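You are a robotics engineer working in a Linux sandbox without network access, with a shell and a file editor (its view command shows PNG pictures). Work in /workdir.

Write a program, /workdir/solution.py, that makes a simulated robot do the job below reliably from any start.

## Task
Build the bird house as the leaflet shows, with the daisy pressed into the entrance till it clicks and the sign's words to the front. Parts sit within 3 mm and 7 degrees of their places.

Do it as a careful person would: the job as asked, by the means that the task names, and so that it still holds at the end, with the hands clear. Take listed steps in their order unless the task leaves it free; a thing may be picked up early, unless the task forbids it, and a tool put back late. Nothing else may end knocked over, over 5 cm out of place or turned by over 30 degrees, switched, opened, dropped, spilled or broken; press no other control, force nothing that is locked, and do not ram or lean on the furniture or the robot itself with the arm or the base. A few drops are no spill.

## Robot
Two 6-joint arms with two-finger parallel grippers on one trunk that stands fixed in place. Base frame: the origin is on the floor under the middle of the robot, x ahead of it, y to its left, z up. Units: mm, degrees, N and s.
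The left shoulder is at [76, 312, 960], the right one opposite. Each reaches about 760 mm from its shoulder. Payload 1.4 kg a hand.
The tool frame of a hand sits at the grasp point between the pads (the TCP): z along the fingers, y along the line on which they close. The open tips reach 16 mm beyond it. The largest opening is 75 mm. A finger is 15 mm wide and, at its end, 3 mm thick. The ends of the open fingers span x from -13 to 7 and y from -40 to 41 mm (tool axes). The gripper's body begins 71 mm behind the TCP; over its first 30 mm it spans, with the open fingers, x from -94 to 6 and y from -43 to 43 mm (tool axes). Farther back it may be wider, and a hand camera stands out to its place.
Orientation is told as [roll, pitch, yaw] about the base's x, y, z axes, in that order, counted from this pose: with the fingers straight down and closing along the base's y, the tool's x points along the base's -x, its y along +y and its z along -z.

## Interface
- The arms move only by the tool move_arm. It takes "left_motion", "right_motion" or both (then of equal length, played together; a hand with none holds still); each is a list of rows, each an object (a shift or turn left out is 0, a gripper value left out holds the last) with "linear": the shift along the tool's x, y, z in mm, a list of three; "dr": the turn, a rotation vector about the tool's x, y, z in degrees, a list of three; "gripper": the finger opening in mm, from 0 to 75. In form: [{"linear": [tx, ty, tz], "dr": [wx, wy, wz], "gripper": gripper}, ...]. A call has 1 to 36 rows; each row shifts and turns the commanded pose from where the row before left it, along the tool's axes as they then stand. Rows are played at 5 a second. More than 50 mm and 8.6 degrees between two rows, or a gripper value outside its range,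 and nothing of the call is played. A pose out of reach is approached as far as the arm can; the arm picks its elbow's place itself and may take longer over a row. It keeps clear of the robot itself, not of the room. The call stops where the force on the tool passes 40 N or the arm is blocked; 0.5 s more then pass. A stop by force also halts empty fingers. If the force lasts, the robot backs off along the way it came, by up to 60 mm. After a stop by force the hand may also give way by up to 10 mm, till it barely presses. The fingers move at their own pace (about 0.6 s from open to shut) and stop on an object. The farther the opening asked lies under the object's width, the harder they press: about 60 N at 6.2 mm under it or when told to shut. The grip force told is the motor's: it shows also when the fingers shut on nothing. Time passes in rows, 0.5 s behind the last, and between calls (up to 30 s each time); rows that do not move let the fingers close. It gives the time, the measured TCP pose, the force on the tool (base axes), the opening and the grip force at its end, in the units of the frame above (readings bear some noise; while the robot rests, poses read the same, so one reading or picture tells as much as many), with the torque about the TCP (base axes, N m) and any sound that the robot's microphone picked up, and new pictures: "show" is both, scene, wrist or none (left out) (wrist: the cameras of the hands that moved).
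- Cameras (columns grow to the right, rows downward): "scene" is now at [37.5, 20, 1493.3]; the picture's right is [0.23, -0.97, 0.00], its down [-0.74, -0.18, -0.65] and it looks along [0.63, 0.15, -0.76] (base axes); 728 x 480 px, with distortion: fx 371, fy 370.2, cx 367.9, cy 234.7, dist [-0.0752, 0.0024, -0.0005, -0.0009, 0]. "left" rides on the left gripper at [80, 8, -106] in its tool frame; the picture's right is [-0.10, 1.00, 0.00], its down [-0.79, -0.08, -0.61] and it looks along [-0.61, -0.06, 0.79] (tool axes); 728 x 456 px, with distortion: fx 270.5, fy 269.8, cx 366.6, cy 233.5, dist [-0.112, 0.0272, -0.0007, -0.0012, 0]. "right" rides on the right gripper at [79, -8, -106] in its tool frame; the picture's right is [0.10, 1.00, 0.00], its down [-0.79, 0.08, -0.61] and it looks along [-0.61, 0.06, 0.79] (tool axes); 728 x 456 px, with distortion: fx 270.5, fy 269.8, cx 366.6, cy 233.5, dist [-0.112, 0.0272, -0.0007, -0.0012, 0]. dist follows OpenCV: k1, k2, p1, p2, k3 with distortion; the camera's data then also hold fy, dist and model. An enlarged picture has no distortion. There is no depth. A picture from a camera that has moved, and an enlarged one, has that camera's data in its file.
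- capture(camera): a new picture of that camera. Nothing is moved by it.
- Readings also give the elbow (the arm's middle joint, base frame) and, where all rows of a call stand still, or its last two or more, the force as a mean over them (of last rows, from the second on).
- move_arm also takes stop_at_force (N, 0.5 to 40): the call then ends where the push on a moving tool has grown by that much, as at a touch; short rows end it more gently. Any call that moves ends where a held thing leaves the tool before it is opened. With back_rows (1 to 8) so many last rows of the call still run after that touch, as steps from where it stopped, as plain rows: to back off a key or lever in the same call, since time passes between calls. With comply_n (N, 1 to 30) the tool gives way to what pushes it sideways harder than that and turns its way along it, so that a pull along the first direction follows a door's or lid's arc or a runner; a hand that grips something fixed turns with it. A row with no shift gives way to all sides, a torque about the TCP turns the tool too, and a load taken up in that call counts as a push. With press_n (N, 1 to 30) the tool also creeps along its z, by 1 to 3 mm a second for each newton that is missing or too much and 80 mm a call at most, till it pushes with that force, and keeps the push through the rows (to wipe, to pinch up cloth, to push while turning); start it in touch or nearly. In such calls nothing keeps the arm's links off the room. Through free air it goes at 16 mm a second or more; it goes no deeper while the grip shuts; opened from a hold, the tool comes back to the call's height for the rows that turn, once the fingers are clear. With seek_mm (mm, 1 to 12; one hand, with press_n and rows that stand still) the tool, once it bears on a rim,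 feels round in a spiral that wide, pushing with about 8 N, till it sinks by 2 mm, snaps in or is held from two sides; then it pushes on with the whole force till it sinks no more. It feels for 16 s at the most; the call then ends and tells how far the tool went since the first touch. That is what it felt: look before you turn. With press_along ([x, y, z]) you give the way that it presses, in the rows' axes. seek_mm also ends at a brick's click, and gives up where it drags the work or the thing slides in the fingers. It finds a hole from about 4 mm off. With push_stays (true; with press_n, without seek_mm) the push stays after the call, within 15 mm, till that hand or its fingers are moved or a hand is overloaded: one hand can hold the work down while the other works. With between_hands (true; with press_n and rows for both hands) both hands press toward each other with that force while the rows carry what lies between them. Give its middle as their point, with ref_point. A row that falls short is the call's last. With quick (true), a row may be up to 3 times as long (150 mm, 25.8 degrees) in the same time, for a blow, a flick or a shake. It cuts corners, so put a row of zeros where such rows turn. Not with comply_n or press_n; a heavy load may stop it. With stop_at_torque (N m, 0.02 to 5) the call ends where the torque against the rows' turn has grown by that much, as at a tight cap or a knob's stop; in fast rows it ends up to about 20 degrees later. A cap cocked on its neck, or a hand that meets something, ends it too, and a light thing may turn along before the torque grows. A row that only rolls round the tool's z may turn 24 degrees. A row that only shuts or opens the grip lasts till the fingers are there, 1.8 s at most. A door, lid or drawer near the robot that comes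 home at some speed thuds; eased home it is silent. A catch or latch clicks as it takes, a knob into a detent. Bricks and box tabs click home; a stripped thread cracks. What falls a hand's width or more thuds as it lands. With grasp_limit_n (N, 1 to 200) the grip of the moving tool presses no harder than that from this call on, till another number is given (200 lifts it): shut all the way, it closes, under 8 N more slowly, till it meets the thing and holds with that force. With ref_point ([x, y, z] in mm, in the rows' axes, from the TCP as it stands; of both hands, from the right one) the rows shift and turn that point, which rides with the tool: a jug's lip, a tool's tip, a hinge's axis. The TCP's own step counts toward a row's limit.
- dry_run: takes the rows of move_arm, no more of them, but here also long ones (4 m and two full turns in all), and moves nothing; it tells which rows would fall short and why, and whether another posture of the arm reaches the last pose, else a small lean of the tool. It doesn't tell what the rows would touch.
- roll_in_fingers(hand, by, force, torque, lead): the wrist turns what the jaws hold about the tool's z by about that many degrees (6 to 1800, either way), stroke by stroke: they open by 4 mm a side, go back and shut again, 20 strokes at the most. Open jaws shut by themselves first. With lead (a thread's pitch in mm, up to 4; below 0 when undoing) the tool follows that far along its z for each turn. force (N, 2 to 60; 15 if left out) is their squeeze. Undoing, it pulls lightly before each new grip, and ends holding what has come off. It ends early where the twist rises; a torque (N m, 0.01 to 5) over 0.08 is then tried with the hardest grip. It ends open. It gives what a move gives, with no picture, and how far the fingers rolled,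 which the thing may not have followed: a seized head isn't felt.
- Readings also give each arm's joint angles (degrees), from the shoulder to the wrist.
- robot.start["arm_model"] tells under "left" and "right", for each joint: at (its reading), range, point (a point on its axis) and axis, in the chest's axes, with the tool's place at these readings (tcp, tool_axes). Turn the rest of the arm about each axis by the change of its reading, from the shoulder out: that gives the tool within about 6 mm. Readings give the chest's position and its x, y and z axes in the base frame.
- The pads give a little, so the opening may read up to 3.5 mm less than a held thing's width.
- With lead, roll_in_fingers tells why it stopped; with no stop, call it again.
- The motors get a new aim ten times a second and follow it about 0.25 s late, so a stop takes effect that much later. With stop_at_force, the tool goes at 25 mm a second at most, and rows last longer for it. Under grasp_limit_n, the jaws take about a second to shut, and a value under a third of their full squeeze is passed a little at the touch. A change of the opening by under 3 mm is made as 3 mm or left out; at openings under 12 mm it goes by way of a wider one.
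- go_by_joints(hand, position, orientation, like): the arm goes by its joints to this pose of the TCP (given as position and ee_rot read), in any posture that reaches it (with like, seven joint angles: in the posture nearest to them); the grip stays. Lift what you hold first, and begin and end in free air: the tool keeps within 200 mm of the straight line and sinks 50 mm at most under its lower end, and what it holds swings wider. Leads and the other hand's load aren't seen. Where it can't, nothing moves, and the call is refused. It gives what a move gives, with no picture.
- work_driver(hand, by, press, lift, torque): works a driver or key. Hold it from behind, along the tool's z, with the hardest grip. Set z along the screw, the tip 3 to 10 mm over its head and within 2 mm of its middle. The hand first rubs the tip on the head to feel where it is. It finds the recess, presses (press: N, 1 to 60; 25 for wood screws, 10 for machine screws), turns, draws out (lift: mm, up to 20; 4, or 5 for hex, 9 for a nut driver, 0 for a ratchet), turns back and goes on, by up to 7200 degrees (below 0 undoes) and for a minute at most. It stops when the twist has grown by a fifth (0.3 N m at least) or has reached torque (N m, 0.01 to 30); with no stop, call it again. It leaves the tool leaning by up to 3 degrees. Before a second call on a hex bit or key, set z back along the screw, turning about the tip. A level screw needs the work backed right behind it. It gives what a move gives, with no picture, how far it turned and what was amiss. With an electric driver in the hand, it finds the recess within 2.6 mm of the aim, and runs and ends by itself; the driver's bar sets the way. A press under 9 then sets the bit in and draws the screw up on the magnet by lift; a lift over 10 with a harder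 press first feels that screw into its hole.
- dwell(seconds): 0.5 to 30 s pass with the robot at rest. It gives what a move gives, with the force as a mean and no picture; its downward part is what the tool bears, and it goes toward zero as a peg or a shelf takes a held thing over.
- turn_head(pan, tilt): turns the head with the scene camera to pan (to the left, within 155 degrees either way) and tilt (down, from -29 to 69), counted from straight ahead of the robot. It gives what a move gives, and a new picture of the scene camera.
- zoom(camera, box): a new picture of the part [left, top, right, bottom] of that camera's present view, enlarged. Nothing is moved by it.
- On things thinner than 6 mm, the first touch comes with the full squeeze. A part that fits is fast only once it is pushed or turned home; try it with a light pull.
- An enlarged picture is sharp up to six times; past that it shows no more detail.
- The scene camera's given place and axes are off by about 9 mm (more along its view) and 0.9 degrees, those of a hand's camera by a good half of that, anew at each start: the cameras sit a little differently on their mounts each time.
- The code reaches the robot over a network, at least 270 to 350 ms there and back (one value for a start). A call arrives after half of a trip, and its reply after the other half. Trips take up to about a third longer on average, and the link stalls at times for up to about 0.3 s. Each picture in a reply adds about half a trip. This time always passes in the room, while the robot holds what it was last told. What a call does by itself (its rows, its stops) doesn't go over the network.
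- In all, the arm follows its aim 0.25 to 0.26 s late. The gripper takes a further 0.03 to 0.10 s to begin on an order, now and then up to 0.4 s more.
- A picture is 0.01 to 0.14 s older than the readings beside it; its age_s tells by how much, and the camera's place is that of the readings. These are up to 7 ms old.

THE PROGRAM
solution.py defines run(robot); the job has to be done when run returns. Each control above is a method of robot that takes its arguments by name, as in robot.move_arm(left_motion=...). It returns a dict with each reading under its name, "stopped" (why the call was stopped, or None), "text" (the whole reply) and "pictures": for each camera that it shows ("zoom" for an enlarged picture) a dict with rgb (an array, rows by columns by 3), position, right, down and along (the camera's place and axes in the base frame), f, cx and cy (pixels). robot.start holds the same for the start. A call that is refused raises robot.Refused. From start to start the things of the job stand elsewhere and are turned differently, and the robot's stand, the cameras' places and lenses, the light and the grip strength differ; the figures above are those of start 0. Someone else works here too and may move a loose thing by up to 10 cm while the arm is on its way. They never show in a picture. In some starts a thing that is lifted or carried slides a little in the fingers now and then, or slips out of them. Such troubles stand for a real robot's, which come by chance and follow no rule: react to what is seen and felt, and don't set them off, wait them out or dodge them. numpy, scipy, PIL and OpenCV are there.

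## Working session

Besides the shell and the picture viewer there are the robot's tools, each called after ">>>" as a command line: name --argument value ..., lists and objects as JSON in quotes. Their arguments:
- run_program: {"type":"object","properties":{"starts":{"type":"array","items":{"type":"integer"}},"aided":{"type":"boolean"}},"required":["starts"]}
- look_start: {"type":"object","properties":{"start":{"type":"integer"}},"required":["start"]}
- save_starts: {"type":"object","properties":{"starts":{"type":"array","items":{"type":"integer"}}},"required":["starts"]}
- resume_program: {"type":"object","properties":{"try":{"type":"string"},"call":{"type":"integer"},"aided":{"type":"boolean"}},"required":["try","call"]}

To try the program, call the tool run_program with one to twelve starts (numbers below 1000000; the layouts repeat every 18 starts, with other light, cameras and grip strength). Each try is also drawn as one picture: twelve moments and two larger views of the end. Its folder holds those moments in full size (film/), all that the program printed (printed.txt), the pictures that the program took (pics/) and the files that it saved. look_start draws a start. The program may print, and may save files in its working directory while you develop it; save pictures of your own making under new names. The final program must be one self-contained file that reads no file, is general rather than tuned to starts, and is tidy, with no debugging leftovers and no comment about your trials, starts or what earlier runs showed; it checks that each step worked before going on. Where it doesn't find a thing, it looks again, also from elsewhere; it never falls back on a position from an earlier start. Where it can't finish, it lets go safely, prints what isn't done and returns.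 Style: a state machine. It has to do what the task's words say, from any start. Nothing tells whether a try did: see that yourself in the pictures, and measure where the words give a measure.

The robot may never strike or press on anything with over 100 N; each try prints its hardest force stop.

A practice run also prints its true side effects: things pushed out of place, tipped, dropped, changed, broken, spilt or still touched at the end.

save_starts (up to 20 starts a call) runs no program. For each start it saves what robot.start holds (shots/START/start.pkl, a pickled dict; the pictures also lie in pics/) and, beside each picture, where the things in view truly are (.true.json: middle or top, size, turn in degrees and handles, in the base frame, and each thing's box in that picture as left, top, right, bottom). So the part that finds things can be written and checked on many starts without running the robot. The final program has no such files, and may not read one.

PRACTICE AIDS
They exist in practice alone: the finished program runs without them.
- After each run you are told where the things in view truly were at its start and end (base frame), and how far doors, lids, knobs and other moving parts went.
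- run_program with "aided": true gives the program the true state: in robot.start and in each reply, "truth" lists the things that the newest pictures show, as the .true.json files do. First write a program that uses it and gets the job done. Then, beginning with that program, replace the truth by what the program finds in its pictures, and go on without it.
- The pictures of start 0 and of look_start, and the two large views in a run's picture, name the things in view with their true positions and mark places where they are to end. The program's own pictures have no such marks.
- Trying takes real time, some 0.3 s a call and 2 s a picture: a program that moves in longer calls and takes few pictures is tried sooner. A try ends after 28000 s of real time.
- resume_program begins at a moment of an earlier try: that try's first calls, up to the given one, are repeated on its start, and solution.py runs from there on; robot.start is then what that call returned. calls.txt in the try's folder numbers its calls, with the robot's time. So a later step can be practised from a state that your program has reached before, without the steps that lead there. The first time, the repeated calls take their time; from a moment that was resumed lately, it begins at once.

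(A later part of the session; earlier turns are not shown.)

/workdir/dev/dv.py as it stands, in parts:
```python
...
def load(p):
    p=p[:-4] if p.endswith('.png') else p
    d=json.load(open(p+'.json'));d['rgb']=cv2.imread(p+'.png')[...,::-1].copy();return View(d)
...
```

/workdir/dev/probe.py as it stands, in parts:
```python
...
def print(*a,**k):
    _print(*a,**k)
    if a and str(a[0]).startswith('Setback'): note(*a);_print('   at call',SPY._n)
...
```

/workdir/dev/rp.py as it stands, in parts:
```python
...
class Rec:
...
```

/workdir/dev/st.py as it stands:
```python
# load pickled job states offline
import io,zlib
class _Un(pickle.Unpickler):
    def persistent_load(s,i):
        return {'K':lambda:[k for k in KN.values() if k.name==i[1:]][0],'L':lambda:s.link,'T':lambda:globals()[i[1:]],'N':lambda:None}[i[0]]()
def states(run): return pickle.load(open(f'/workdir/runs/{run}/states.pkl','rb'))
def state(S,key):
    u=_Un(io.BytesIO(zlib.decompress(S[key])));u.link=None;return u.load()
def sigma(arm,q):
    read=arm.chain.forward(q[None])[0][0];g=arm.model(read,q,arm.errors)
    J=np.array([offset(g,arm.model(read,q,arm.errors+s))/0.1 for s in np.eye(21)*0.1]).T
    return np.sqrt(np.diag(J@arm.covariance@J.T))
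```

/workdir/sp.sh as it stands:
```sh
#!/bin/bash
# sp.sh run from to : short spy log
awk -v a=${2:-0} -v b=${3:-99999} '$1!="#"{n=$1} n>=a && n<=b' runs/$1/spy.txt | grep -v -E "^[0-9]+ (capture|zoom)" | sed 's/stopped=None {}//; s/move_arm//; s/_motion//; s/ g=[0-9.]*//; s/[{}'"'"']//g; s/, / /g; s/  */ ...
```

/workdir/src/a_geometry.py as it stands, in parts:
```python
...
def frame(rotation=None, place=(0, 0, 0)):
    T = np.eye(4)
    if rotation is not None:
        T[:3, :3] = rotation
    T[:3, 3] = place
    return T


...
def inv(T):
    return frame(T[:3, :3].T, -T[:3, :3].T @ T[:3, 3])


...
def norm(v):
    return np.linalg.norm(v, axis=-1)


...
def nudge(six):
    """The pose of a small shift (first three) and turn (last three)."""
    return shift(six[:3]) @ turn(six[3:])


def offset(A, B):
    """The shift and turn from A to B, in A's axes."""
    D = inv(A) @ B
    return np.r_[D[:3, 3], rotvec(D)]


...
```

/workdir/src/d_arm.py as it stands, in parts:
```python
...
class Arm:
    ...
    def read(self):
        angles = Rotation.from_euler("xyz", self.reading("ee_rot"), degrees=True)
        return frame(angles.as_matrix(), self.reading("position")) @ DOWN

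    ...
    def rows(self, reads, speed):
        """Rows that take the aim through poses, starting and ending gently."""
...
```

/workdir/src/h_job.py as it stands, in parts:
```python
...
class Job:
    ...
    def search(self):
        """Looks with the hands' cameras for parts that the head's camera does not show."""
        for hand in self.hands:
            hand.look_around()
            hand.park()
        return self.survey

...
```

```bash
cd /workdir && cat > dev/t66.py <<'E'
exec(open('/workdir/dev/rp.py').read())
import json
allv=[]
for run in sorted(os.path.basename(d) for d in glob.glob('runs/036_start*')):
    R=Rec(run);rows=[]
    for n,f in R.files.items():
        cam=re.search(r"'camera': '(\w+)'",R.lines[n])
        if not cam or cam.group(1)=='scene': continue
        name=cam.group(1);ps=[p for p in R.PL if p[1]==name and p[0]<=n]
        last=max(m for m,l in R.lines.items() if m<n and ' t=' in l)
        if not ps or ps[-1][0]!=last: continue
        d=json.load(open(f[:-4]+'.json'));axes=np.array([d['right'],d['down'],d['along']]).T
        T=frame(Rotation.from_matrix(axes).as_matrix(),d['position'])
        rows.append((n,name,inv(ps[-1][3])@T,ps[-1],n-last))
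    for name in ('left','right'):
        rs=[r for r in rows if r[1]==name];M=np.median([offset(rs[0][2],r[2]) for r in rs],0);M=rs[0][2]@nudge(M)
        for r in rs:
            d=offset(np.eye(4),r[2]@inv(M));allv.append((norm(d[:3]),norm(d[3:])))
            if norm(d[:3])>1.0: print(run,r[0],name,r[4],d.round(1),r[3][4].round(),R.lines[r[3][0]].split('t=')[0][:40])
a=np.array(allv);print(len(a),np.percentile(a[:,0],[50,80,90,95,99,100]).round(2),np.percentile(a[:,1],[50,80,90,95,99,100]).round(2))
E
python dev/t66.py | tail -70
```

```text
036_start141 312 left 2 [ 0.7 -0.9 -0.   0.   0.1 -0. ] [ 20.  32.  68.  67.  57. -66.] 310 move_arm {'left_motion': 4} 
036_start141 362 left 1 [-0.3  0.9  0.6 -0.1  0.1  0. ] [ 34.  30.  70.  46. 111.  28.] 361 move_arm {'left_motion': 4} 
036_start141 363 left 2 [-0.3  0.9  0.6 -0.1  0.1  0. ] [ 34.  30.  70.  46. 111.  28.] 361 move_arm {'left_motion': 4} 
036_start141 48 right 1 [ 0.6 -0.5 -0.7  0.  -0.   0. ] [ 48.  36.  66.  68.  88. -37.] 47 move_arm {'right_motion': 6} 
036_start141 442 right 1 [ 1.7 -0.3 -0.6  0.  -0.  -0. ] [ 54.  31. 106.  43. 113. -81.] 441 move_arm {'right_motion': 15} 
036_start141 443 right 2 [ 1.7 -0.3 -0.6  0.  -0.  -0. ] [ 54.  31. 106.  43. 113. -81.] 441 move_arm {'right_motion': 15} 
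036_start141 466 right 1 [-0.   0.4  1.1 -0.   0.1  0. ] [ 64.  31. 120. -26. 149.  35.] 465 move_arm {'right_motion': 4} 
036_start141 467 right 2 [-0.   0.4  1.1 -0.   0.1  0. ] [ 64.  31. 120. -26. 149.  35.] 465 move_arm {'right_motion': 4} 
036_start141 616 right 1 [ 0.2 -0.8 -0.7  0.  -0.   0. ] [ 36.  22. 112.  18.  60. -48.] 615 move_arm {'right_motion': 17} 
036_start141 617 right 2 [ 0.2 -0.8 -0.7  0.  -0.   0. ] [ 36.  22. 112.  18.  60. -48.] 615 move_arm {'right_motion': 17} 
036_start141 635 right 1 [-0.2  1.   0.5 -0.2  0.   0. ] [ 32.  24. 116.  15.  59. -51.] 634 move_arm {'right_motion': 8} 
036_start142 27 left 1 [ 1.3 -0.3 -0.2 -0.  -0.  -0.1] [45. 35. 64. 69. 90.  0.] 26 move_arm {'left_motion': 1} 
036_start142 29 left 1 [ 1.2 -0.2 -0.3 -0.  -0.   0. ] [45. 35. 64. 69. 90.  0.] 28 move_arm {'left_motion': 1} 
036_start142 30 left 2 [ 1.2 -0.3 -0.3 -0.  -0.   0. ] [45. 35. 64. 69. 90.  0.] 28 move_arm {'left_motion': 1} 
036_start142 32 left 1 [ 1.4 -0.9  0.4  0.   0.1  0.1] [ 40.  38.  65.  70.  82. -34.] 31 move_arm {'left_motion': 5} 
036_start142 36 left 1 [ 1.3 -0.6 -0.1 -0.   0.1 -0. ] [ -0.  11.  96.  70.  77. -77.] 35 move_arm {'left_motion': 23} 
036_start142 60 left 1 [ 1.3 -0.7 -0.2 -0.1  0.1 -0.1] [ 31.  -3. 127.  46.  70. -54.] 59 move_arm {'left_motion': 3} 
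036_start142 61 left 2 [ 1.  -1.  -0.1 -0.   0.1 -0.1] [ 31.  -3. 127.  46.  70. -54.] 59 move_arm {'left_motion': 3} 
036_start142 68 left 1 [ 1.1 -0.9 -0.2  0.   0.1 -0. ] [ 48.  45.  59.  58.  76. -29.] 67 move_arm {'left_motion': 20} 
036_start142 69 left 2 [ 1.1 -0.9 -0.2  0.   0.1 -0. ] [ 48.  45.  59.  58.  76. -29.] 67 move_arm {'left_motion': 20} 
036_start142 72 left 1 [ 1.2 -0.8 -0.3  0.   0.   0. ] [ 48.  47.  62.  53.  75. -29.] 71 move_arm {'left_motion': 4} 
036_start142 73 left 2 [ 1.2 -0.8 -0.3  0.   0.   0. ] [ 48.  47.  62.  53.  75. -29.] 71 move_arm {'left_motion': 4} 
036_start142 76 left 1 [ 1.3 -1.  -0.2 -0.1  0.  -0. ] [ 48.  47.  65.  51.  75. -30.] 75 move_arm {'left_motion': 4} 
036_start142 77 left 2 [ 1.3 -1.  -0.2 -0.1  0.  -0. ] [ 48.  47.  65.  51.  75. -30.] 75 move_arm {'left_motion': 4} 
036_start142 80 left 1 [ 0.8 -0.9 -0.1  0.  -0.   0. ] [ 48.  47.  65.  51.  75. -29.] 79 move_arm {'left_motion': 4} 
036_start142 81 left 2 [ 0.8 -0.9 -0.1  0.  -0.   0. ] [ 48.  47.  65.  51.  75. -29.] 79 move_arm {'left_motion': 4} 
036_start142 90 left 1 [ 1.1 -0.8  0.2 -0.   0.1  0. ] [ 47.  42.  68.  53.  75. -30.] 89 move_arm {'left_motion': 8} 
036_start142 91 left 2 [ 1.1 -0.8  0.2 -0.   0.1  0. ] [ 47.  42.  68.  53.  75. -30.] 89 move_arm {'left_motion': 8} 
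036_start142 156 left 1 [ 1.  -0.7 -0.2 -0.   0.  -0.1] [ -2.  -6. 130.  58.  67. -89.] 155 move_arm {'left_motion': 25} 
036_start142 157 left 2 [ 1.1 -0.7 -0.2 -0.   0.  -0.1] [ -2.  -6. 130.  58.  67. -89.] 155 move_arm {'left_motion': 25} 
036_start142 206 left 1 [-1.1 -0.1  0.9 -0.   0.   0. ] [  6.  -6. 132.  56. 118.  99.] 205 move_arm {'left_motion': 28} 
036_start142 207 left 2 [-1.1 -0.1  0.9 -0.   0.   0. ] [  6.  -6. 132.  56. 118.  99.] 205 move_arm {'left_motion': 28} 
036_start142 215 left 1 [-0.5  0.8  0.3 -0.1  0.  -0.1] [ 50.  42.  64.  52. 110.  51.] 214 move_arm {'left_motion': 35} 
036_start142 257 left 1 [ 0.7 -1.8  0.9  0.2  0.2 -0. ] [ 35.  50.  31.  72.  56. -42.] 256 move_arm {'left_motion': 36} 
036_start142 258 left 2 [ 0.7 -1.8  0.9  0.2  0.2 -0. ] [ 35.  50.  31.  72.  56. -42.] 256 move_arm {'left_motion': 36} 
036_start142 261 left 1 [ 0.7 -1.3  0.1  0.   0.1 -0. ] [ 34.  43.  52.  56.  53. -42.] 260 move_arm {'left_motion': 4} 
036_start142 262 left 2 [ 0.7 -1.3  0.1  0.   0.1 -0. ] [ 34.  43.  52.  56.  53. -42.] 260 move_arm {'left_motion': 4} 
036_start142 265 left 1 [-0.1 -1.4  0.1  0.   0.1  0. ] [ 34.  41.  58.  52.  52. -42.] 264 move_arm {'left_motion': 4} 
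036_start142 266 left 2 [-0.1 -1.4  0.1  0.   0.1  0. ] [ 34.  41.  58.  52.  52. -42.] 264 move_arm {'left_motion': 4} 
036_start142 270 left 1 [ 0.2 -1.  -0.1  0.   0.1 -0. ] [ 34.  42.  55.  54.  52. -42.] 269 move_arm {'left_motion': 4} 
036_start142 271 left 2 [ 0.2 -1.  -0.1  0.   0.1 -0. ] [ 34.  42.  55.  54.  52. -42.] 269 move_arm {'left_motion': 4} 
036_start142 307 left 1 [ 0.2 -1.  -0.2  0.   0.1  0.1] [ 28.  39.  47.  75.  57. -51.] 306 move_arm {'left_motion': 34} 
036_start142 308 left 2 [ 0.2 -1.  -0.2  0.   0.1  0.1] [ 28.  39.  47.  75.  57. -51.] 306 move_arm {'left_motion': 34} 
036_start142 311 left 1 [ 0.7 -1.3 -0.1 -0.   0.1  0. ] [ 28.  38.  58.  66.  57. -51.] 310 move_arm {'left_motion': 4} 
036_start142 312 left 2 [ 0.7 -1.3 -0.1 -0.   0.1  0. ] [ 28.  38.  58.  66.  57. -51.] 310 move_arm {'left_motion': 4} 
036_start142 315 left 1 [ 0.5 -1.1 -0.1 -0.1  0.  -0. ] [ 28.  36.  62.  62.  57. -51.] 314 move_arm {'left_motion': 4} 
036_start142 316 left 2 [ 0.5 -1.1 -0.1 -0.1  0.  -0. ] [ 28.  36.  62.  62.  57. -51.] 314 move_arm {'left_motion': 4} 
036_start142 333 left 1 [ 0.6 -1.2 -0.1 -0.   0.1 -0. ] [ 27.  34.  74.  53.  57. -52.] 332 move_arm {'left_motion': 8} 
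036_start142 334 left 2 [ 0.5 -1.2 -0.1 -0.   0.1 -0. ] [ 27.  34.  74.  53.  57. -52.] 332 move_arm {'left_motion': 8} 
036_start142 407 left 1 [-0.9  0.6  0.3 -0.1 -0.1 -0. ] [ 49.  27.  67.  57. 117.  46.] 406 move_arm {'left_motion': 17} 
036_start142 408 left 2 [-0.9  0.6  0.3 -0.1 -0.1 -0. ] [ 49.  27.  67.  57. 117.  46.] 406 move_arm {'left_motion': 17} 
036_start142 456 left 1 [-0.6 -1.3  0.1  0.   0.1 -0. ] [ 20.  21. 115.  -2.  26. -37.] 455 move_arm {'left_motion': 34} 
036_start142 457 left 2 [-0.5 -1.3  0.2  0.   0.1 -0. ] [ 20.  21. 115.  -2.  26. -37.] 455 move_arm {'left_motion': 34} 
036_start142 54 right 1 [ 1.2  0.2 -0.3  0.   0.1  0. ] [  5.   4. 104.  67.  98.  84.] 53 move_arm {'right_motion': 24} 
036_start142 448 right 1 [ 1.  -0.8 -0.4  0.   0.   0. ] [ 16.  16. 129.  38. 107. -65.] 447 move_arm {'right_motion': 32} 
036_start142 449 right 2 [ 1.  -0.8 -0.4  0.   0.   0. ] [ 16.  16. 129.  38. 107. -65.] 447 move_arm {'right_motion': 32} 
036_start142 464 right 1 [-0.1  0.2  1.1  0.1  0.   0. ] [ 60.  17. 158. -62. 136.  54.] 463 move_arm {'right_motion': 32} 
036_start142 465 right 2 [-0.1  0.2  1.1  0.1  0.   0. ] [ 60.  17. 158. -62. 136.  54.] 463 move_arm {'right_motion': 32} 
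036_start142 468 right 1 [ 0.1  0.9  1.  -0.   0.   0.1] [ 53.  26. 156. -78. 129.  55.] 467 move_arm {'right_motion': 4} 
036_start142 469 right 2 [ 0.1  0.9  1.  -0.   0.   0.1] [ 53.  26. 156. -78. 129.  55.] 467 move_arm {'right_motion': 4} 
036_start142 472 right 1 [ 0.3  1.   1.1 -0.   0.   0.1] [ 51.  26. 156. -77. 127.  55.] 471 move_arm {'right_motion': 4} 
036_start142 473 right 2 [ 0.3  1.   1.1 -0.   0.   0.1] [ 51.  26. 156. -77. 127.  55.] 471 move_arm {'right_motion': 4} 
036_start142 517 right 1 [ 0.6 -0.9 -0.4  0.1 -0.   0. ] [ 49.  50.  61.  58.  82. -38.] 516 move_arm {'right_motion': 4} 
036_start142 518 right 2 [ 0.6 -0.9 -0.4  0.1 -0.   0. ] [ 49.  50.  61.  58.  82. -38.] 516 move_arm {'right_motion': 4} 
036_start142 566 right 1 [-0.5 -1.1 -0.2  0.   0.  -0. ] [ 20.  14. 125.  26.  58. -64.] 565 move_arm {'right_motion': 8} 
036_start142 567 right 2 [-0.5 -1.1 -0.2  0.  -0.  -0. ] [ 20.  14. 125.  26.  58. -64.] 565 move_arm {'right_motion': 8} 
036_start142 662 right 2 [ 0.2  1.   0.2 -0.1  0.  -0.1] [ 38.  26.  76.  48. 106.  36.] 660 move_arm {'right_motion': 4} 
036_start142 724 right 1 [ 0.9  1.1  0.  -0.  -0.  -0.1] [ 38.  32.  52.  68. 107.  37.] 723 move_arm {'right_motion': 24} 
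036_start142 725 right 2 [ 0.9  1.1  0.  -0.   0.  -0.1] [ 38.  32.  52.  68. 107.  37.] 723 move_arm {'right_motion': 24} 
2206 [0.57 1.07 1.39 1.6  2.09 6.66] [0.07 0.11 0.14 0.17 0.26 1.35]
```

```bash
cd /workdir && cat > dev/t66.py <<'E'
exec(open('/workdir/dev/rp.py').read())
import json
allv=[];pairs=[]
for run in sorted(os.path.basename(d) for d in glob.glob('runs/03[46]_start*')):
    R=Rec(run);rows=[]
    for n,f in R.files.items():
        cam=re.search(r"'camera': '(\w+)'",R.lines[n])
        if not cam or cam.group(1)=='scene': continue
        name=cam.group(1);ps=[p for p in R.PL if p[1]==name and p[0]<=n]
        last=max(m for m,l in R.lines.items() if m<n and ' t=' in l)
        if not ps or ps[-1][0]!=last: continue
        d=json.load(open(f[:-4]+'.json'));axes=np.array([d['right'],d['down'],d['along']]).T
        T=frame(Rotation.from_matrix(axes).as_matrix(),d['position'])
        rows.append((n,name,inv(ps[-1][3])@T,ps[-1],n-last))
    for name in ('left','right'):
        rs=[r for r in rows if r[1]==name];M=np.median([offset(rs[0][2],r[2]) for r in rs],0);M=rs[0][2]@nudge(M)
        for a,r in zip([None]+rs,rs):
            d=offset(np.eye(4),r[2]@inv(M));allv.append((norm(d[:3]),norm(d[3:])))
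            e=None
            if a and a[0]==r[0]-1:
                e=offset(np.eye(4),r[2]@inv(a[2]));pairs.append((norm(e[:3]),norm(e[3:])))
            if norm(d[3:])>0.35 or e is not None and norm(e[:3])>0.5: print(run,r[0],name,r[4],d.round(1),None if e is None else e.round(1),r[3][4].round(),R.lines[r[3][0]].split('t=')[0][:40])
for a in map(np.array,(allv,pairs)):print(len(a),np.percentile(a[:,0],[50,80,90,95,99,100]).round(2),np.percentile(a[:,1],[50,80,90,95,99,100]).round(2))
E
python dev/t66.py | tail -70
```

```text
034_start112 113 left 1 [-1.9  2.1  0.1 -0.7 -0.6 -0.1] None [ 35.  26. 104.  27. 107.  39.] 112 move_arm {'left_motion': 6} 
034_start114 186 left 2 [ 0.8  0.2  1.1 -0.1  0.   0. ] [ 0.   0.5  0.3 -0.   0.  -0. ] [ 30.  42.  71.  44. 102.  23.] 184 move_arm {'left_motion': 4} 
034_start114 521 right 1 [-3.2 -1.6 -1.5  0.6 -0.7 -0.2] None [ 51.  71.  21.  79.  78. -42.] 520 move_arm {'right_motion': 4} 
034_start114 522 right 2 [-3.6 -2.2 -3.2  0.9 -1.1 -0.2] [-0.5 -0.6 -1.6  0.3 -0.4 -0. ] [ 51.  71.  21.  79.  78. -42.] 520 move_arm {'right_motion': 4} 
034_start114 581 right 2 [ 0.3  0.1 -0.3 -0.1 -0.   0. ] [-0.4  0.4 -0.1 -0.  -0.  -0. ] [ 46.  49.  57.  54.  68. -41.] 579 move_arm {'right_motion': 32} 
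034_start114 775 right 2 [-0.2  0.2  0.  -0.  -0.  -0. ] [-0.4 -1.   0.6  0.1  0.   0.1] [ 45.  40.  52.  60. 118.  32.] 773 move_arm {'right_motion': 4} 
034_start115 98 right 2 [ 0.5 -0.   0.5 -0.1  0.1 -0.1] [-0.6  0.3  0.4 -0.1  0.  -0.1] [ 26.  22. 100.  35.  65. -49.] 96 move_arm {'right_motion': 1} 
034_start117 166 left 2 [ 0.5  0.1 -0.1 -0.1 -0.  -0. ] [-0.3  0.6 -0.2  0.  -0.  -0.1] [28. 45. 58. 60. 97. 27.] 164 move_arm {'left_motion': 22} 
034_start117 244 left 2 [-0.1 -0.9 -0.2 -0.  -0.1  0.1] [ 0.6  0.4  0.1  0.   0.  -0. ] [ 31.  41.  44.  72.  54. -52.] 242 move_arm {'left_motion': 24} 
034_start117 446 right 2 [ 0.   0.9  0.7  0.2  0.1 -0.1] [ 0.1 -0.5  0.2  0.1  0.  -0.1] [ 60.  27. 136. -43. 140.  50.] 444 move_arm {'right_motion': 4} 
034_start118 68 left 2 [-0.6  0.1 -0.2  0.   0.  -0. ] [ 0.  -0.4 -0.3 -0.  -0.1  0. ] [ 25.  28.  89.  37. 101.  19.] 66 move_arm {'left_motion': 13} 
034_start118 108 left 1 [ 0.8  0.  -0.3  0.4 -0.1  0.1] None [ 37.  22. 112.  18. 108.  26.] 107 move_arm {'left_motion': 6} 
034_start118 196 left 2 [ 1.4 -0.7  1.2 -0.   0.  -0.1] [ 1.9 -1.   1.2  0.1  0.2 -0. ] [-33.   7. 120.  30.  73. -34.] 194 move_arm {'left_motion': 11} 
034_start120 136 left 1 [-0.7 -0.1  0.1  0.1 -0.3  0.3] None [ 27.  10. 115.  36.  61. -55.] 135 move_arm {'left_motion': 1} 
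034_start120 137 left 2 [-0.7 -0.2  0.1  0.1 -0.3  0.2] [ 0.  -0.1  0.   0.   0.  -0. ] [ 27.  10. 115.  36.  61. -55.] 135 move_arm {'left_motion': 1} 
034_start120 560 right 2 [ 0.4  0.7  0.7 -0.1 -0.1 -0.1] [-0.2  0.8  0.6 -0.1 -0.1  0. ] [ -14.    2.  124.   58.   71. -108.] 558 move_arm {'right_motion': 4} 
034_start120 641 right 2 [-0.8  0.3  0.2 -0.1 -0.   0.1] [ 0.   0.7 -0.7 -0.1 -0.  -0. ] [ 62.  36.  91.  30. 124.  53.] 639 move_arm {'right_motion': 14} 
034_start120 657 right 2 [-1.4  0.3  0.6  0.   0.   0.1] [-0.3  1.3 -0.6 -0.1 -0.1 -0. ] [ 63.  36.  95.  25. 126.  54.] 655 move_arm {'right_motion': 8} 
034_start122 67 left 2 [-1.7 -1.5  0.4  0.1 -0.   0.2] [ 0.4  0.3  0.2  0.   0.  -0. ] [ 36.  36.  73.  54.  74. -44.] 65 move_arm {'left_motion': 14} 
034_start124 416 left 2 [-0.3 -1.3  0.7  0.  -0.   0. ] [ 0.4  0.3 -0.3 -0.   0.   0. ] [ 21.  21. 116.  -3.  27. -36.] 414 move_arm {'left_motion': 35} 
034_start124 120 right 2 [ 0.  -0.3  1.2 -0.2 -0.1 -0.2] [ 0.2 -0.4  0.4 -0.1 -0.1 -0.2] [ 64.  40.  73.  36.  77. -17.] 118 move_arm {'right_motion': 17} 
034_start125 285 left 2 [ 0.1  1.6  1.5 -0.1 -0.  -0. ] [ 0.5  0.3 -0.1 -0.   0.  -0.1] [ 23.  32.  67.  66.  59. -61.] 283 move_arm {'left_motion': 4} 
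034_start125 466 right 2 [-0.6 -0.1 -0.2 -0.1 -0.1 -0.2] [-0.1  0.6  0.5 -0.1  0.  -0. ] [-28.  -9. 154.  -8.  63. -19.] 464 move_arm {'right_motion': 19} 
034_start125 500 right 2 [ 0.1  1.3  0.3 -0.2 -0.2 -0.2] [-1.   0.6  0.6 -0.2 -0.  -0.2] [ -2.   4. 135.  48.  58. -93.] 498 move_arm {'right_motion': 24} 
034_start126 625 right 2 [-0.4  0.1  0.1 -0.  -0.1  0.1] [-0.5  1.2 -0.1 -0.1 -0.1 -0. ] [ 15.  27. 101.  14.  99.  11.] 623 move_arm {'right_motion': 32} 
034_start126 682 right 1 [ 0.3  2.   0.7 -0.3  0.1 -0.2] None [ -5.  31. 105.   3.  86.  -4.] 681 move_arm {'right_motion': 24} 
034_start126 683 right 2 [ 0.2  2.   0.6 -0.3  0.1 -0.2] [-0.1 -0.  -0.1  0.  -0.   0. ] [ -5.  31. 105.   3.  86.  -4.] 681 move_arm {'right_motion': 24} 
036_start128 94 left 2 [-1.9 -1.1  0.6  0.  -0.   0.2] [ 0.6  0.3  0.1 -0.   0.  -0.1] [ 14.  44.  65.  62.  61. -77.] 92 move_arm {'left_motion': 32} 
036_start128 290 left 2 [-0.1  0.6 -0.1  0.1 -0.2  0.2] [ 0.1  0.5  0.3  0.1 -0.2  0.2] [-23.  19. 107.  14.  76. -20.] 288 move_arm {'left_motion': 15} 
036_start129 71 left 2 [ 1.8  0.6 -0.6  0.1 -0.1 -0.2] [ 0.8  0.8 -0.3  0.  -0.  -0.2] [ 41.  15. 105.  50.  72. -56.] 69 move_arm {'left_motion': 16} 
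036_start129 104 right 1 [-0.4 -1.1 -0.7  0.3 -0.2 -0.1] None [ 45.  44.  74.  44.  65. -40.] 103 move_arm {'right_motion': 22, 'stop_
036_start129 567 right 2 [ 0.1 -0.1 -1.   0.  -0.1 -0. ] [ 0.1 -0.4 -0.3  0.  -0.   0. ] [ 50.  52.  53.  57.  77. -36.] 565 move_arm {'right_motion': 8} 
036_start130 646 right 1 [-0.2 -1.8  1.7  0.1  0.4  0.1] None [ 45.  44.  37.  71. 109.  38.] 645 move_arm {'right_motion': 25} 
036_start130 647 right 2 [-1.5 -0.  -0.9 -0.2  0.1  0.1] [-1.3  1.8 -2.6 -0.3 -0.3  0. ] [ 45.  44.  37.  71. 109.  38.] 645 move_arm {'right_motion': 25} 
036_start131 196 left 2 [-0.5  0.8  0.4 -0.   0.  -0.1] [ 0.5 -0.7 -0.2  0.   0.   0.1] [ 41.  29.  95.  36. 110.  34.] 194 move_arm {'left_motion': 4} 
036_start131 237 left 2 [ 1.8 -0.4  0.2  0.   0.   0. ] [ 0.6  0.4 -0.4 -0.1 -0.  -0.1] [ 24.  33.  70.  60.  50. -60.] 235 move_arm {'left_motion': 4} 
036_start132 337 left 1 [-0.4  0.9  0.3 -0.1  0.  -0.4] None [ 39.  32.  64.  47. 116.  26.] 336 move_arm {'left_motion': 4} 
036_start132 338 left 2 [-0.5  0.4 -0.5 -0.  -0.  -0.3] [-0.1 -0.5 -0.8  0.1 -0.   0. ] [ 39.  32.  64.  47. 116.  26.] 336 move_arm {'left_motion': 4} 
036_start132 112 right 1 [-4.2  2.   1.  -0.6 -0.9  0.5] None [ 47.  57.  51.  58. 108.  40.] 111 move_arm {'right_motion': 1} 
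036_start132 417 right 2 [ 2.3 -0.1  1.5  0.1  0.7 -0. ] [ 0.5 -0.   1.1  0.1  0.6  0. ] [-42.  22. 122.  58.  84.  10.] 415 move_arm {'right_motion': 9} 
036_start133 68 left 2 [-0.7  0.   0.  -0.  -0.  -0. ] [-0.3 -0.8  0.5 -0.  -0.   0.1] [ 47.  45.  62.  50. 109.  29.] 66 move_arm {'left_motion': 17} 
036_start133 337 left 2 [ 0.4  0.1 -0.2 -0.1  0.   0. ] [ 0.7  0.1  0.6 -0.1  0.1  0.1] [ 42.  55.  22.  74. 117.  32.] 335 move_arm {'left_motion': 25} 
036_start133 345 left 1 [-5.9 -0.8 -2.9  0.6 -1.  -0.7] None [ 42.  56.  21.  75. 117.  33.] 344 move_arm {'left_motion': 8} 
036_start133 346 left 2 [-4.2 -0.7 -1.6  0.5 -0.7 -0.5] [ 1.8  0.1  1.3 -0.2  0.3  0.2] [ 42.  56.  21.  75. 117.  33.] 344 move_arm {'left_motion': 8} 
036_start133 378 left 2 [-0.1  0.3  0.2 -0.  -0.   0. ] [ 0.2 -0.6 -0.5  0.1 -0.   0. ] [ 42.  50.  37.  64. 117.  33.] 376 move_arm {'left_motion': 2} 
036_start134 364 left 2 [ 0.9  0.2  0.8 -0.   0.1  0.1] [ 0.1  0.4  0.4 -0.   0.   0. ] [ 35.  36.  60.  47. 110.  28.] 362 move_arm {'left_motion': 4} 
036_start134 450 right 2 [ 1.1  0.7 -0.8 -0.1 -0.1  0. ] [ 1.1 -0.3  0.5  0.   0.  -0.1] [ 6. 45. 78. 55. 81. 97.] 448 move_arm {'right_motion': 28} 
036_start135 297 left 2 [-1.2  0.4  0.4  0.1 -0.  -0. ] [-0.2 -0.4  0.5  0.1  0.   0. ] [ 23.  32.  67.  67.  57. -61.] 295 move_arm {'left_motion': 4} 
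036_start135 343 left 2 [ 0.9  0.4  0.  -0.1  0.   0. ] [ 0.7  0.3  0.2 -0.   0.1  0. ] [ 37.  33.  65.  50. 112.  34.] 341 move_arm {'left_motion': 4} 
036_start139 106 right 1 [-3.3  0.8  1.5  0.2 -0.4 -0.5] None [ 29.  30.  97.  40.  66. -58.] 105 move_arm {'right_motion': 5} 
036_start141 142 left 2 [ 1.2 -1.4  2.1  0.2  0.1 -0.1] [ 0.6 -0.2  0.6  0.1  0.  -0. ] [ 29.  56.  41.  68.  64. -58.] 140 move_arm {'left_motion': 28} 
036_start141 636 right 2 [-0.   0.4 -0.  -0.1  0.   0.1] [ 0.2 -0.6 -0.5  0.1 -0.   0. ] [ 32.  24. 116.  15.  59. -51.] 634 move_arm {'right_motion': 8} 
036_start141 644 right 2 [ 0.4  0.5 -0.1 -0.1  0.  -0. ] [ 0.1  0.5 -0.2 -0.  -0.  -0. ] [ 22.  12. 121.   6. 106.  16.] 642 move_arm {'right_motion': 35} 
4387 [0.56 1.04 1.33 1.56 2.09 6.66] [0.07 0.11 0.14 0.18 0.26 1.42]
2075 [0.01 0.1  0.11 0.2  0.81 3.45] [0.   0.01 0.01 0.02 0.09 0.6 ]
```

```bash
cd /workdir && ./sp.sh 036_start129 636 700 200; awk '$1>=636 && $1<=690' runs/036_start129/vision.txt | grep -v '^66[89] \|^67[012] ' | cut -c1-160
```

```text
# seat (np.True_ array([-0.1 -0.3 -0. 0.4 0. 0.1]))
# survey fence 11 R5/40
638 right: 36 t=1218.6 p=[250.8 -507.5 995.7] r=[2.8 -7.3 -40.4] f=[1.3 -0.9 0.0] gap=12.9 
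639 right: 4 t=1220.4 p=[199.3 -522.5 1020.2] r=[0.0 -4.7 -54.6] f=[0.1 0.1 -0.8] gap=12.9 
640 turn_head pan: 0 tilt: 52 t=1221.8 p=[198.9 -522.8 1020.2] r=[0.0 -4.7 -54.7] f=[0.4 0.1 -0.4] gap=12.9 
# choose fence None
# plan_righting fence None
# pick roof 12 R14/40
643 right: 32 t=1231.5 p=[403.4 -226.0 879.8] r=[0.0 -40.0 -5.7] f=[2.4 0.4 -0.4] gap=28.1 
646 right: 3 t=1234.2 p=[418.8 -225.7 865.4] r=[-0.3 -40.5 -5.6] f=[1.4 1.2 1.5] gap=28.1 
647 right: 6 t=1236.3 p=[432.1 -230.2 844.0] r=[-0.5 -40.6 -5.6] f=[-0.7 0.3 0.2] gap=28.1 
648 right: 1 t=1237.4 p=[432.3 -229.7 844.0] r=[-0.6 -40.6 -5.5] f=[-1.8 -0.2 0.0] gap=28.1 
649 right: 1 t=1238.5 p=[432.4 -229.9 844.1] r=[-0.6 -40.6 -5.5] f=[-0.7 -0.2 0.0] gap=28.1 
650 right: 1 t=1239.5 p=[433.0 -230.2 844.3] r=[-0.1 -40.8 -5.9] f=[-1.1 0.0 -0.6] gap=28.1 
651 right: 1 t=1240.8 p=[433.0 -229.5 844.8] r=[-0.2 -40.9 -5.3] f=[3.0 1.6 -0.3] gap=28.1 
652 right: 1 t=1241.8 p=[432.5 -230.7 845.4] r=[-0.1 -40.8 -5.8] f=[0.1 0.4 -1.2] gap=28.1 
653 right: 1 t=1243.1 p=[432.6 -231.1 845.4] r=[-0.1 -40.8 -5.8] f=[0.9 0.9 0.0] gap=13.3 
654 right: 6 t=1245.2 p=[428.1 -232.1 875.6] r=[-0.6 -39.7 -5.4] f=[-0.2 -0.3 -0.6] gap=13.3 
# steady roof 12 R14/40
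# carry roof 12 R14/40
655 right: 25 t=1251.4 p=[441.9 32.0 1014.5] r=[1.0 -40.7 -3.2] f=[2.6 4.7 1.6] gap=13.3 
# mouth [[0.3 3.8 49.6] [2.2 3.7 49.7]] rot [ 0. 0.5 -1.4] lag [2.7 0.5 3.8]
# insert roof 12 R14/40
658 right: 6 t=1258.8 p=[446.2 31.4 980.6] r=[0.8 -40.8 -2.8] f=[1.6 2.1 -0.9] gap=13.3 
659 right: 4 t=1260.6 p=[445.2 31.3 970.5] r=[0.8 -40.8 -2.7] f=[1.6 2.3 0.3] gap=13.3 
# mouth [[-0.9 -1.4 3.1] [2.0 -1.5 2.6]] rot [-0.4 0.7 -2.1] lag [-0.5 -0.3 1.5]
662 right: 4 t=1268.3 p=[444.6 30.4 966.1] r=[2.0 -40.4 -1.2] f=[0.4 2.1 -0.9] gap=13.3 
# lead -2.6 -> [ 0.2 -0.5 -1.5 0.1 -0.2 0.1]
663 right: 2 t=1269.5 p=[445.1 30.6 962.7] r=[2.0 -40.5 -1.3] f=[0.3 2.5 -0.4] gap=13.3 
# lead -5.5 -> [ 0.4 -1. -4.9 -0. -0.2 0. ]
664 right: 2 t=1270.9 p=[447.3 31.2 963.3] r=[2.5 -40.8 -1.6] f=[-0.6 -0.5 -0.2] gap=13.3 
665 right: 4 t=1272.6 p=[449.8 30.2 967.4] r=[2.6 -40.8 -1.7] f=[1.8 3.4 0.4] gap=13.3 
# push_home [ 0.3 -5.8 17.2 -0.3 -0.7 -0. ]
# Setback: the roof sticks on its way in.
# recover roof 12 R14/40
666 right: 4 t=1274.3 p=[451.3 29.6 968.7] r=[2.7 -40.9 -1.7] f=[-0.9 -1.1 -0.7] gap=13.3 
667 right: 5 t=1276.1 p=[447.6 30.2 990.8] r=[1.6 -40.8 -2.9] f=[-1.1 -2.3 -1.3] gap=13.3 
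# survey roof 12 R14/40
668 right: 36 t=1285.1 p=[342.2 -459.2 1027.0] r=[-5.5 -14.6 -36.9] f=[-4.0 1.2 -3.8] gap=13.3 
669 right: 14 t=1288.8 p=[196.3 -525.6 1019.6] r=[0.9 -5.4 -54.9] f=[1.6 -0.3 0.4] gap=13.3 
670 turn_head pan: 0 tilt: 52 t=1290.2 p=[196.0 -525.8 1019.5] r=[0.9 -5.4 -54.9] f=[1.1 -1.1 -0.2] gap=13.3 
# choose roof None
# steady roof 12 R14/0.0
# carry roof 12 R14/0.0
673 right: 36 t=1300.9 p=[477.2 -159.3 1037.0] r=[-4.9 -32.7 -11.4] f=[-2.7 -3.2 -2.2] gap=13.3 
674 right: 12 t=1304.2 p=[441.0 31.5 1013.6] r=[0.5 -40.8 -2.4] f=[-3.4 -3.6 -2.0] gap=13.3 
# mouth [[-1.7 3.4 49.7] [-0.4 3.4 49.5]] rot [-0.1 0.7 -1. ] lag [-0.1 0.2 4.2]
# insert roof 12 R14/0.0
677 right: 6 t=1309.0 p=[446.2 32.4 982.9] r=[1.4 -40.9 -2.9] f=[0.2 1.0 -0.2] gap=13.3 
678 right: 4 t=1310.6 p=[446.7 32.5 972.4] r=[1.4 -41.0 -2.9] f=[0.3 0.5 -0.4] gap=13.3 
# mouth [[0.5 -0.9 8.5] [1.9 -1.0 7.8]] rot [-0.5 -0.1 -1. ] lag [ 0.5 -0.3 2. ]
681 right: 2 t=1314.6 p=[446.7 30.9 976.7] r=[1.4 -40.4 -1.9] f=[1.4 1.4 0.2] gap=13.3 
682 right: 4 t=1316.2 p=[446.8 31.2 967.2] r=[1.5 -40.5 -2.0] f=[2.1 2.0 0.3] gap=13.3 
# Setback: the plate or board is not where it was.
# recover roof 12 R14/0.0
685 right: 4 t=1323.8 p=[446.8 31.0 967.2] r=[1.5 -40.4 -2.0] f=[0.7 1.4 -0.1] gap=13.3 
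686 right: 5 t=1325.7 p=[445.3 31.6 985.6] r=[1.6 -40.5 -1.8] f=[3.6 4.0 -0.8] gap=13.3 
# survey roof 12 R14/0.0
687 right: 36 t=1334.7 p=[344.2 -457.9 1026.3] r=[-5.2 -14.7 -36.9] f=[1.1 0.1 -0.4] gap=13.3 
688 right: 14 t=1338.3 p=[197.6 -525.8 1018.7] r=[1.0 -5.5 -55.1] f=[1.1 1.1 -1.2] gap=13.3 
689 turn_head pan: 0 tilt: 52 t=1339.7 p=[197.6 -525.9 1018.6] r=[1.0 -5.5 -55.1] f=[0.2 -1.4 0.3] gap=13.3 
# choose roof None
# steady roof 12 R14/0.0
# carry roof 12 R14/0.0
692 right: 36 t=1350.0 p=[475.8 -159.8 1037.0] r=[-5.0 -32.7 -11.2] f=[-4.4 -2.0 -3.9] gap=13.3 
693 right: 12 t=1353.3 p=[442.2 31.5 1015.8] r=[1.0 -40.9 -2.5] f=[-3.4 -3.4 -2.2] gap=13.3 
# mouth [[-1.3 2.3 51.9] [-0.2 2.3 51.6]] rot [-0.2 0.3 -0.8] lag [2.4 0.2 5.4]
# insert roof 12 R14/0.0
696 right: 6 t=1357.9 p=[445.7 33.5 978.9] r=[1.0 -40.7 -2.6] f=[4.9 5.7 2.2] gap=13.3 
697 right: 4 t=1359.6 p=[445.3 32.8 969.4] r=[1.0 -40.7 -2.6] f=[2.0 3.9 0.0] gap=13.3 
# mouth [[0.8 1.5 5.2] [2.1 1.5 4.9]] rot [-0.2 0.2 -1. ] lag [ 0.1 -0.5 1.7]
700 right: 4 t=1363.9 p=[447.7 30.5 964.4] r=[1.4 -40.8 -1.8] f=[1.5 3.4 0.5] gap=13.3 
# lead -2.6 -> [-0.6 -0.8 0.1 -0.3 -0.1 0.1]
637 plate sup=0.85 n=190 d=[ 0.86  1.1  -1.37 -0.1   0.17 -0.27] at=[426.6  24.8 764.6] yaw=-93.6 up=1.00
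637 fence sup=0.58 n=192 d=[-0.13 -0.28 -0.03  0.43  0.04  0.09] at=[355.2 -30.9 764.5] yaw=86.5 up=1.00
641 plate sup=0.96 n=128 d=[-0.04  0.03 -0.04 -0.    0.    0.04] at=[425.6  25.8 766. ] yaw=-93.3 up=1.00
641 left sup=0.84 n=417 d=[ 0.   -0.01  0.03  0.    0.   -0.01] at=[329.6 302.9 756. ] yaw=-92.6 up=1.00
641 right sup=0.79 n=196 d=[-0.01  0.05  0.03 -0.   -0.   -0.05] at=[ 349.1 -272.7  756. ] yaw=-96.6 up=1.00
642 post sup=0.88 n=90 d=[ 0.35  0.14 -0.06 -0.16 -0.11  1.77] at=[408.4  68.9 765.1] yaw=-91.2 up=1.00
642 post sup=0.89 n=92 d=[-0.01  0.49 -0.01  0.25 -0.03  0.08] at=[487.5 -19.7 766.1] yaw=-4.6 up=1.00
642 post sup=0.82 n=64 d=[-0.08  0.42 -0.03 -0.07  0.43 -0.03] at=[491.7  64.4 765.2] yaw=-4.0 up=1.00
642 post sup=0.95 n=98 d=[ 0.07 -0.21  0.    0.11 -0.03  1.62] at=[403.4 -15.2 765.5] yaw=-2.9 up=1.00
642 side wall sup=0.89 n=19 d=[-0.15 -0.03 -0.03  0.13 -0.24  0.36] at=[444.9 -17.5 766.1] yaw=-2.7 up=1.00
642 side wall sup=0.88 n=20 d=[-0.02 -0.04 -0.    0.2  -0.11 -0.29] at=[449.8  66.5 766.1] yaw=-3.8 up=1.00
642 plain gable sup=0.70 n=39 d=[ 0.2  -0.   -0.03  0.04 -0.24 -0.14] at=[489.8  22.4 766.3] yaw=86.6 up=1.00
642 entrance gable sup=0.80 n=47 d=[ 0.79  0.6   0.18  0.41  0.57 -0.07] at=[405.9  26.6 766.2] yaw=-93.8 up=1.00
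642 sign sup=0.88 n=160 d=[-0.34  0.45  0.    0.78 -0.07  0.36] at=[384.3 101.6 766. ] yaw=-93.2 up=1.00
642 fence sup=0.81 n=199 d=[ 0.07  0.01 -0.05 -0.98 -0.35 -0.07] at=[354.5 -30.3 765.9] yaw=86.7 up=1.00
642 fence sup=0.81 n=218 d=[-0.1   0.02 -0.05  0.98  0.22 -0.04] at=[361.   89.3 766. ] yaw=-92.7 up=1.00
644 right sup=0.77 n=33 d=[ 2.45  1.1  -0.97 -0.25 -0.13  0.01] at=[ 349.9 -275.3  755. ] yaw=-96.5 up=1.00
645 roof sup=0.39 n=110 d=[ 0.07  0.33  0.17 -0.38 -1.14 -0.24] at=[ 434.3 -239.9  820.4] yaw=83.2 up=1.00
645 roof sup=0.80 n=109 d=[ 2.73  0.71  0.34 -0.33  0.44 -0.12] at=[ 434.2 -237.2  820.6] yaw=83.3 up=1.00
657 roof sup=0.66 n=163 d=[-0.16  0.4  -0.56  0.17  0.14 -0.31] at=[446.8  23.9 986.6] yaw=86.4 up=1.00
657 roof sup=0.66 n=163 d=[-0.16  0.42 -0.56  0.17  0.14 -0.3 ] at=[446.8  23.9 986.6] yaw=86.4 up=1.00
657 roof sup=0.66 n=163 d=[-0.16  0.38 -0.59  0.18  0.14 -0.31] at=[446.9  23.9 986.6] yaw=86.4 up=1.00
657 plate sup=0.20 n=4 d=[ 1.63  1.17  0.06  0.   -0.   -0.52] at=[426.6  24.1 766.1] yaw=-93.8 up=1.00
657 house sup=0.65 n=187 d=[ 1.6   3.57 -0.78  0.15  0.29  0.31] at=[429.   24.  765.2] yaw=-93.0 up=1.00
657 house sup=0.66 n=88 d=[ 0.72  4.32 -1.71  0.51  1.04  0.24] at=[429.8  24.8 764.3] yaw=-93.0 up=1.00
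657 house sup=0.68 n=86 d=[-0.13  2.75 -1.15  0.04 -0.09 -0.29] at=[432.6  24.8 763.3] yaw=-93.3 up=1.00
657 house sup=0.65 n=188 d=[1.59 3.69 1.07 0.15 0.28 0.28] at=[429.2  24.  765.1] yaw=-93.0 up=1.00
657 entrance gable sup=0.58 n=13 d=[ 0.16 -0.04 -0.02  0.31  0.4  -0.  ] at=[408.7  25.4 765.2] yaw=-93.4 up=1.00
657 plain gable sup=0.15 n=3 d=[-0.05 -0.01 -0.    0.04 -0.1  -0.01] at=[493.3  20.7 765.7] yaw=87.0 up=1.00
661 roof sup=0.72 n=153 d=[-0.14  0.52 -0.51  0.16  0.06 -0.29] at=[448.5  23.6 942.8] yaw=86.8 up=1.00
661 roof sup=0.72 n=153 d=[-0.14  0.53 -0.51  0.16  0.06 -0.28] at=[448.5  23.6 942.8] yaw=86.8 up=1.00
661 roof sup=0.72 n=153 d=[-0.15  0.53 -0.52  0.17  0.06 -0.29] at=[448.5  23.6 942.8] yaw=86.8 up=1.00
661 plate sup=0.25 n=5 d=[ 0.74 -1.11 -0.44 -0.02 -0.03  0.21] at=[426.8  24.1 764.7] yaw=-92.8 up=1.00
661 house sup=0.32 n=88 d=[ 0.44  6.05  2.7  -0.15  0.03 -0.35] at=[433.9  24.  767.8] yaw=-93.3 up=1.00
661 house sup=0.51 n=57 d=[-2.46  1.77  2.96 -0.38 -0.06 -0.04] at=[429.8  27.1 759.7] yaw=-93.0 up=1.00
661 house sup=0.74 n=52 d=[ 2.2  -3.89  1.29  0.    0.03  0.18] at=[425.8  25.1 765.2] yaw=-92.8 up=1.00
661 house sup=0.66 n=84 d=[ 0.93 -1.43  3.24  0.06  0.19  0.94] at=[424.3  24.2 768.4] yaw=-91.9 up=1.00
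661 entrance gable sup=0.69 n=58 d=[-0.03 -0.1  -0.04 -0.07  0.03 -0.01] at=[403.9  25.3 768.5] yaw=-92.3 up=1.00
661 plain gable sup=0.00 n=0 d=[ 0.  0.  0. -0.  0. -0.] at=[488.6  22.1 768.5] yaw=88.1 up=1.00
676 roof sup=0.67 n=163 d=[-0.11  0.36 -0.58  0.16  0.01 -0.33] at=[445.   24.3 985.6] yaw=86.9 up=1.00
676 roof sup=0.66 n=163 d=[-0.1   0.36 -0.58  0.16  0.02 -0.32] at=[445.   24.3 985.6] yaw=86.9 up=1.00
676 roof sup=0.66 n=163 d=[-0.1   0.37 -0.59  0.17  0.01 -0.32] at=[445.   24.3 985.6] yaw=86.9 up=1.00
676 plate sup=0.21 n=4 d=[ 0.49 -0.99 -0.31 -0.02 -0.03  0.12] at=[424.5  25.4 765.7] yaw=-93.2 up=1.00
676 house sup=0.69 n=191 d=[-0.64  0.93 -1.65  0.05  0.23  0.3 ] at=[426.5  26.4 764.4] yaw=-93.0 up=1.00
676 entrance gable sup=0.50 n=13 d=[ 0.    0.    0.01  0.01 -0.02  0.01] at=[406.1  27.8 764.3] yaw=-93.4 up=1.00
676 plain gable sup=0.13 n=3 d=[-0.03 -0.   -0.    0.02 -0.05 -0.01] at=[490.8  23.1 764.8] yaw=87.0 up=1.00
680 roof sup=0.70 n=158 d=[-0.1   0.44 -0.53  0.12 -0.03 -0.3 ] at=[450.   24.9 944.9] yaw=86.9 up=1.00
680 roof sup=0.71 n=158 d=[-0.1   0.44 -0.54  0.12 -0.03 -0.3 ] at=[450.   24.9 944.9] yaw=86.9 up=1.00
680 roof sup=0.70 n=158 d=[-0.1   0.42 -0.55  0.13 -0.03 -0.3 ] at=[450.   24.9 944.9] yaw=86.9 up=1.00
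680 plate sup=0.30 n=6 d=[ 1.77  0.34 -0.19 -0.02 -0.04 -0.25] at=[426.6  24.4 764.4] yaw=-93.3 up=1.00
680 house sup=0.79 n=98 d=[ 1.58  0.25  0.57 -0.18 -0.1   0.15] at=[426.6  24.6 765.2] yaw=-92.9 up=1.00
680 entrance gable sup=0.93 n=58 d=[ 0.18 -0.11 -0.13 -0.1  -0.08 -0.09] at=[406.   25.8 765.1] yaw=-93.4 up=1.00
680 plain gable sup=0.00 n=0 d=[ 0.  0.  0.  0.  0. -0.] at=[490.8  21.4 765.4] yaw=87.1 up=1.00
684 roof sup=0.73 n=153 d=[-0.09  0.49 -0.52  0.13 -0.05 -0.3 ] at=[449.8  23.7 939.8] yaw=87.9 up=1.00
684 roof sup=0.72 n=153 d=[-0.09  0.49 -0.52  0.13 -0.05 -0.3 ] at=[449.8  23.7 939.8] yaw=87.9 up=1.00
684 roof sup=0.73 n=153 d=[-0.09  0.48 -0.53  0.13 -0.04 -0.3 ] at=[449.8  23.7 939.7] yaw=87.9 up=1.00
684 plate sup=0.18 n=4 d=[ 0.56  0.34  0.    0.    0.   -0.21] at=[426.9  24.  765.2] yaw=-93.1 up=1.00
684 house sup=0.22 n=58 d=[-1.2   4.06  3.49 -0.13 -0.07  0.16] at=[430.7  25.6 768.7] yaw=-92.7 up=1.00
684 house sup=0.58 n=54 d=[-2.78  2.22  4.12 -0.14  0.16 -0.07] at=[428.9  27.2 760.9] yaw=-93.0 up=1.00
684 house sup=0.47 n=49 d=[-2.27 -0.26  2.11 -0.44 -0.45  0.03] at=[428.8  29.5 767.2] yaw=-92.9 up=1.00
684 house sup=0.26 n=86 d=[-0.17  5.87 -1.53 -0.11 -0.02 -0.4 ] at=[432.4  24.4 765.7] yaw=-93.3 up=1.00
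690 plate sup=0.95 n=128 d=[-0.01  0.   -0.04 -0.    0.    0.01] at=[425.6  25.8 766. ] yaw=-93.3 up=1.00
690 left sup=0.84 n=417 d=[ 0.   -0.01  0.03  0.    0.   -0.01] at=[329.6 302.9 756. ] yaw=-92.5 up=1.00
690 right sup=0.78 n=200 d=[-0.    0.01  0.03  0.   -0.   -0.01] at=[ 349.1 -272.7  756. ] yaw=-96.5 up=1.00
```

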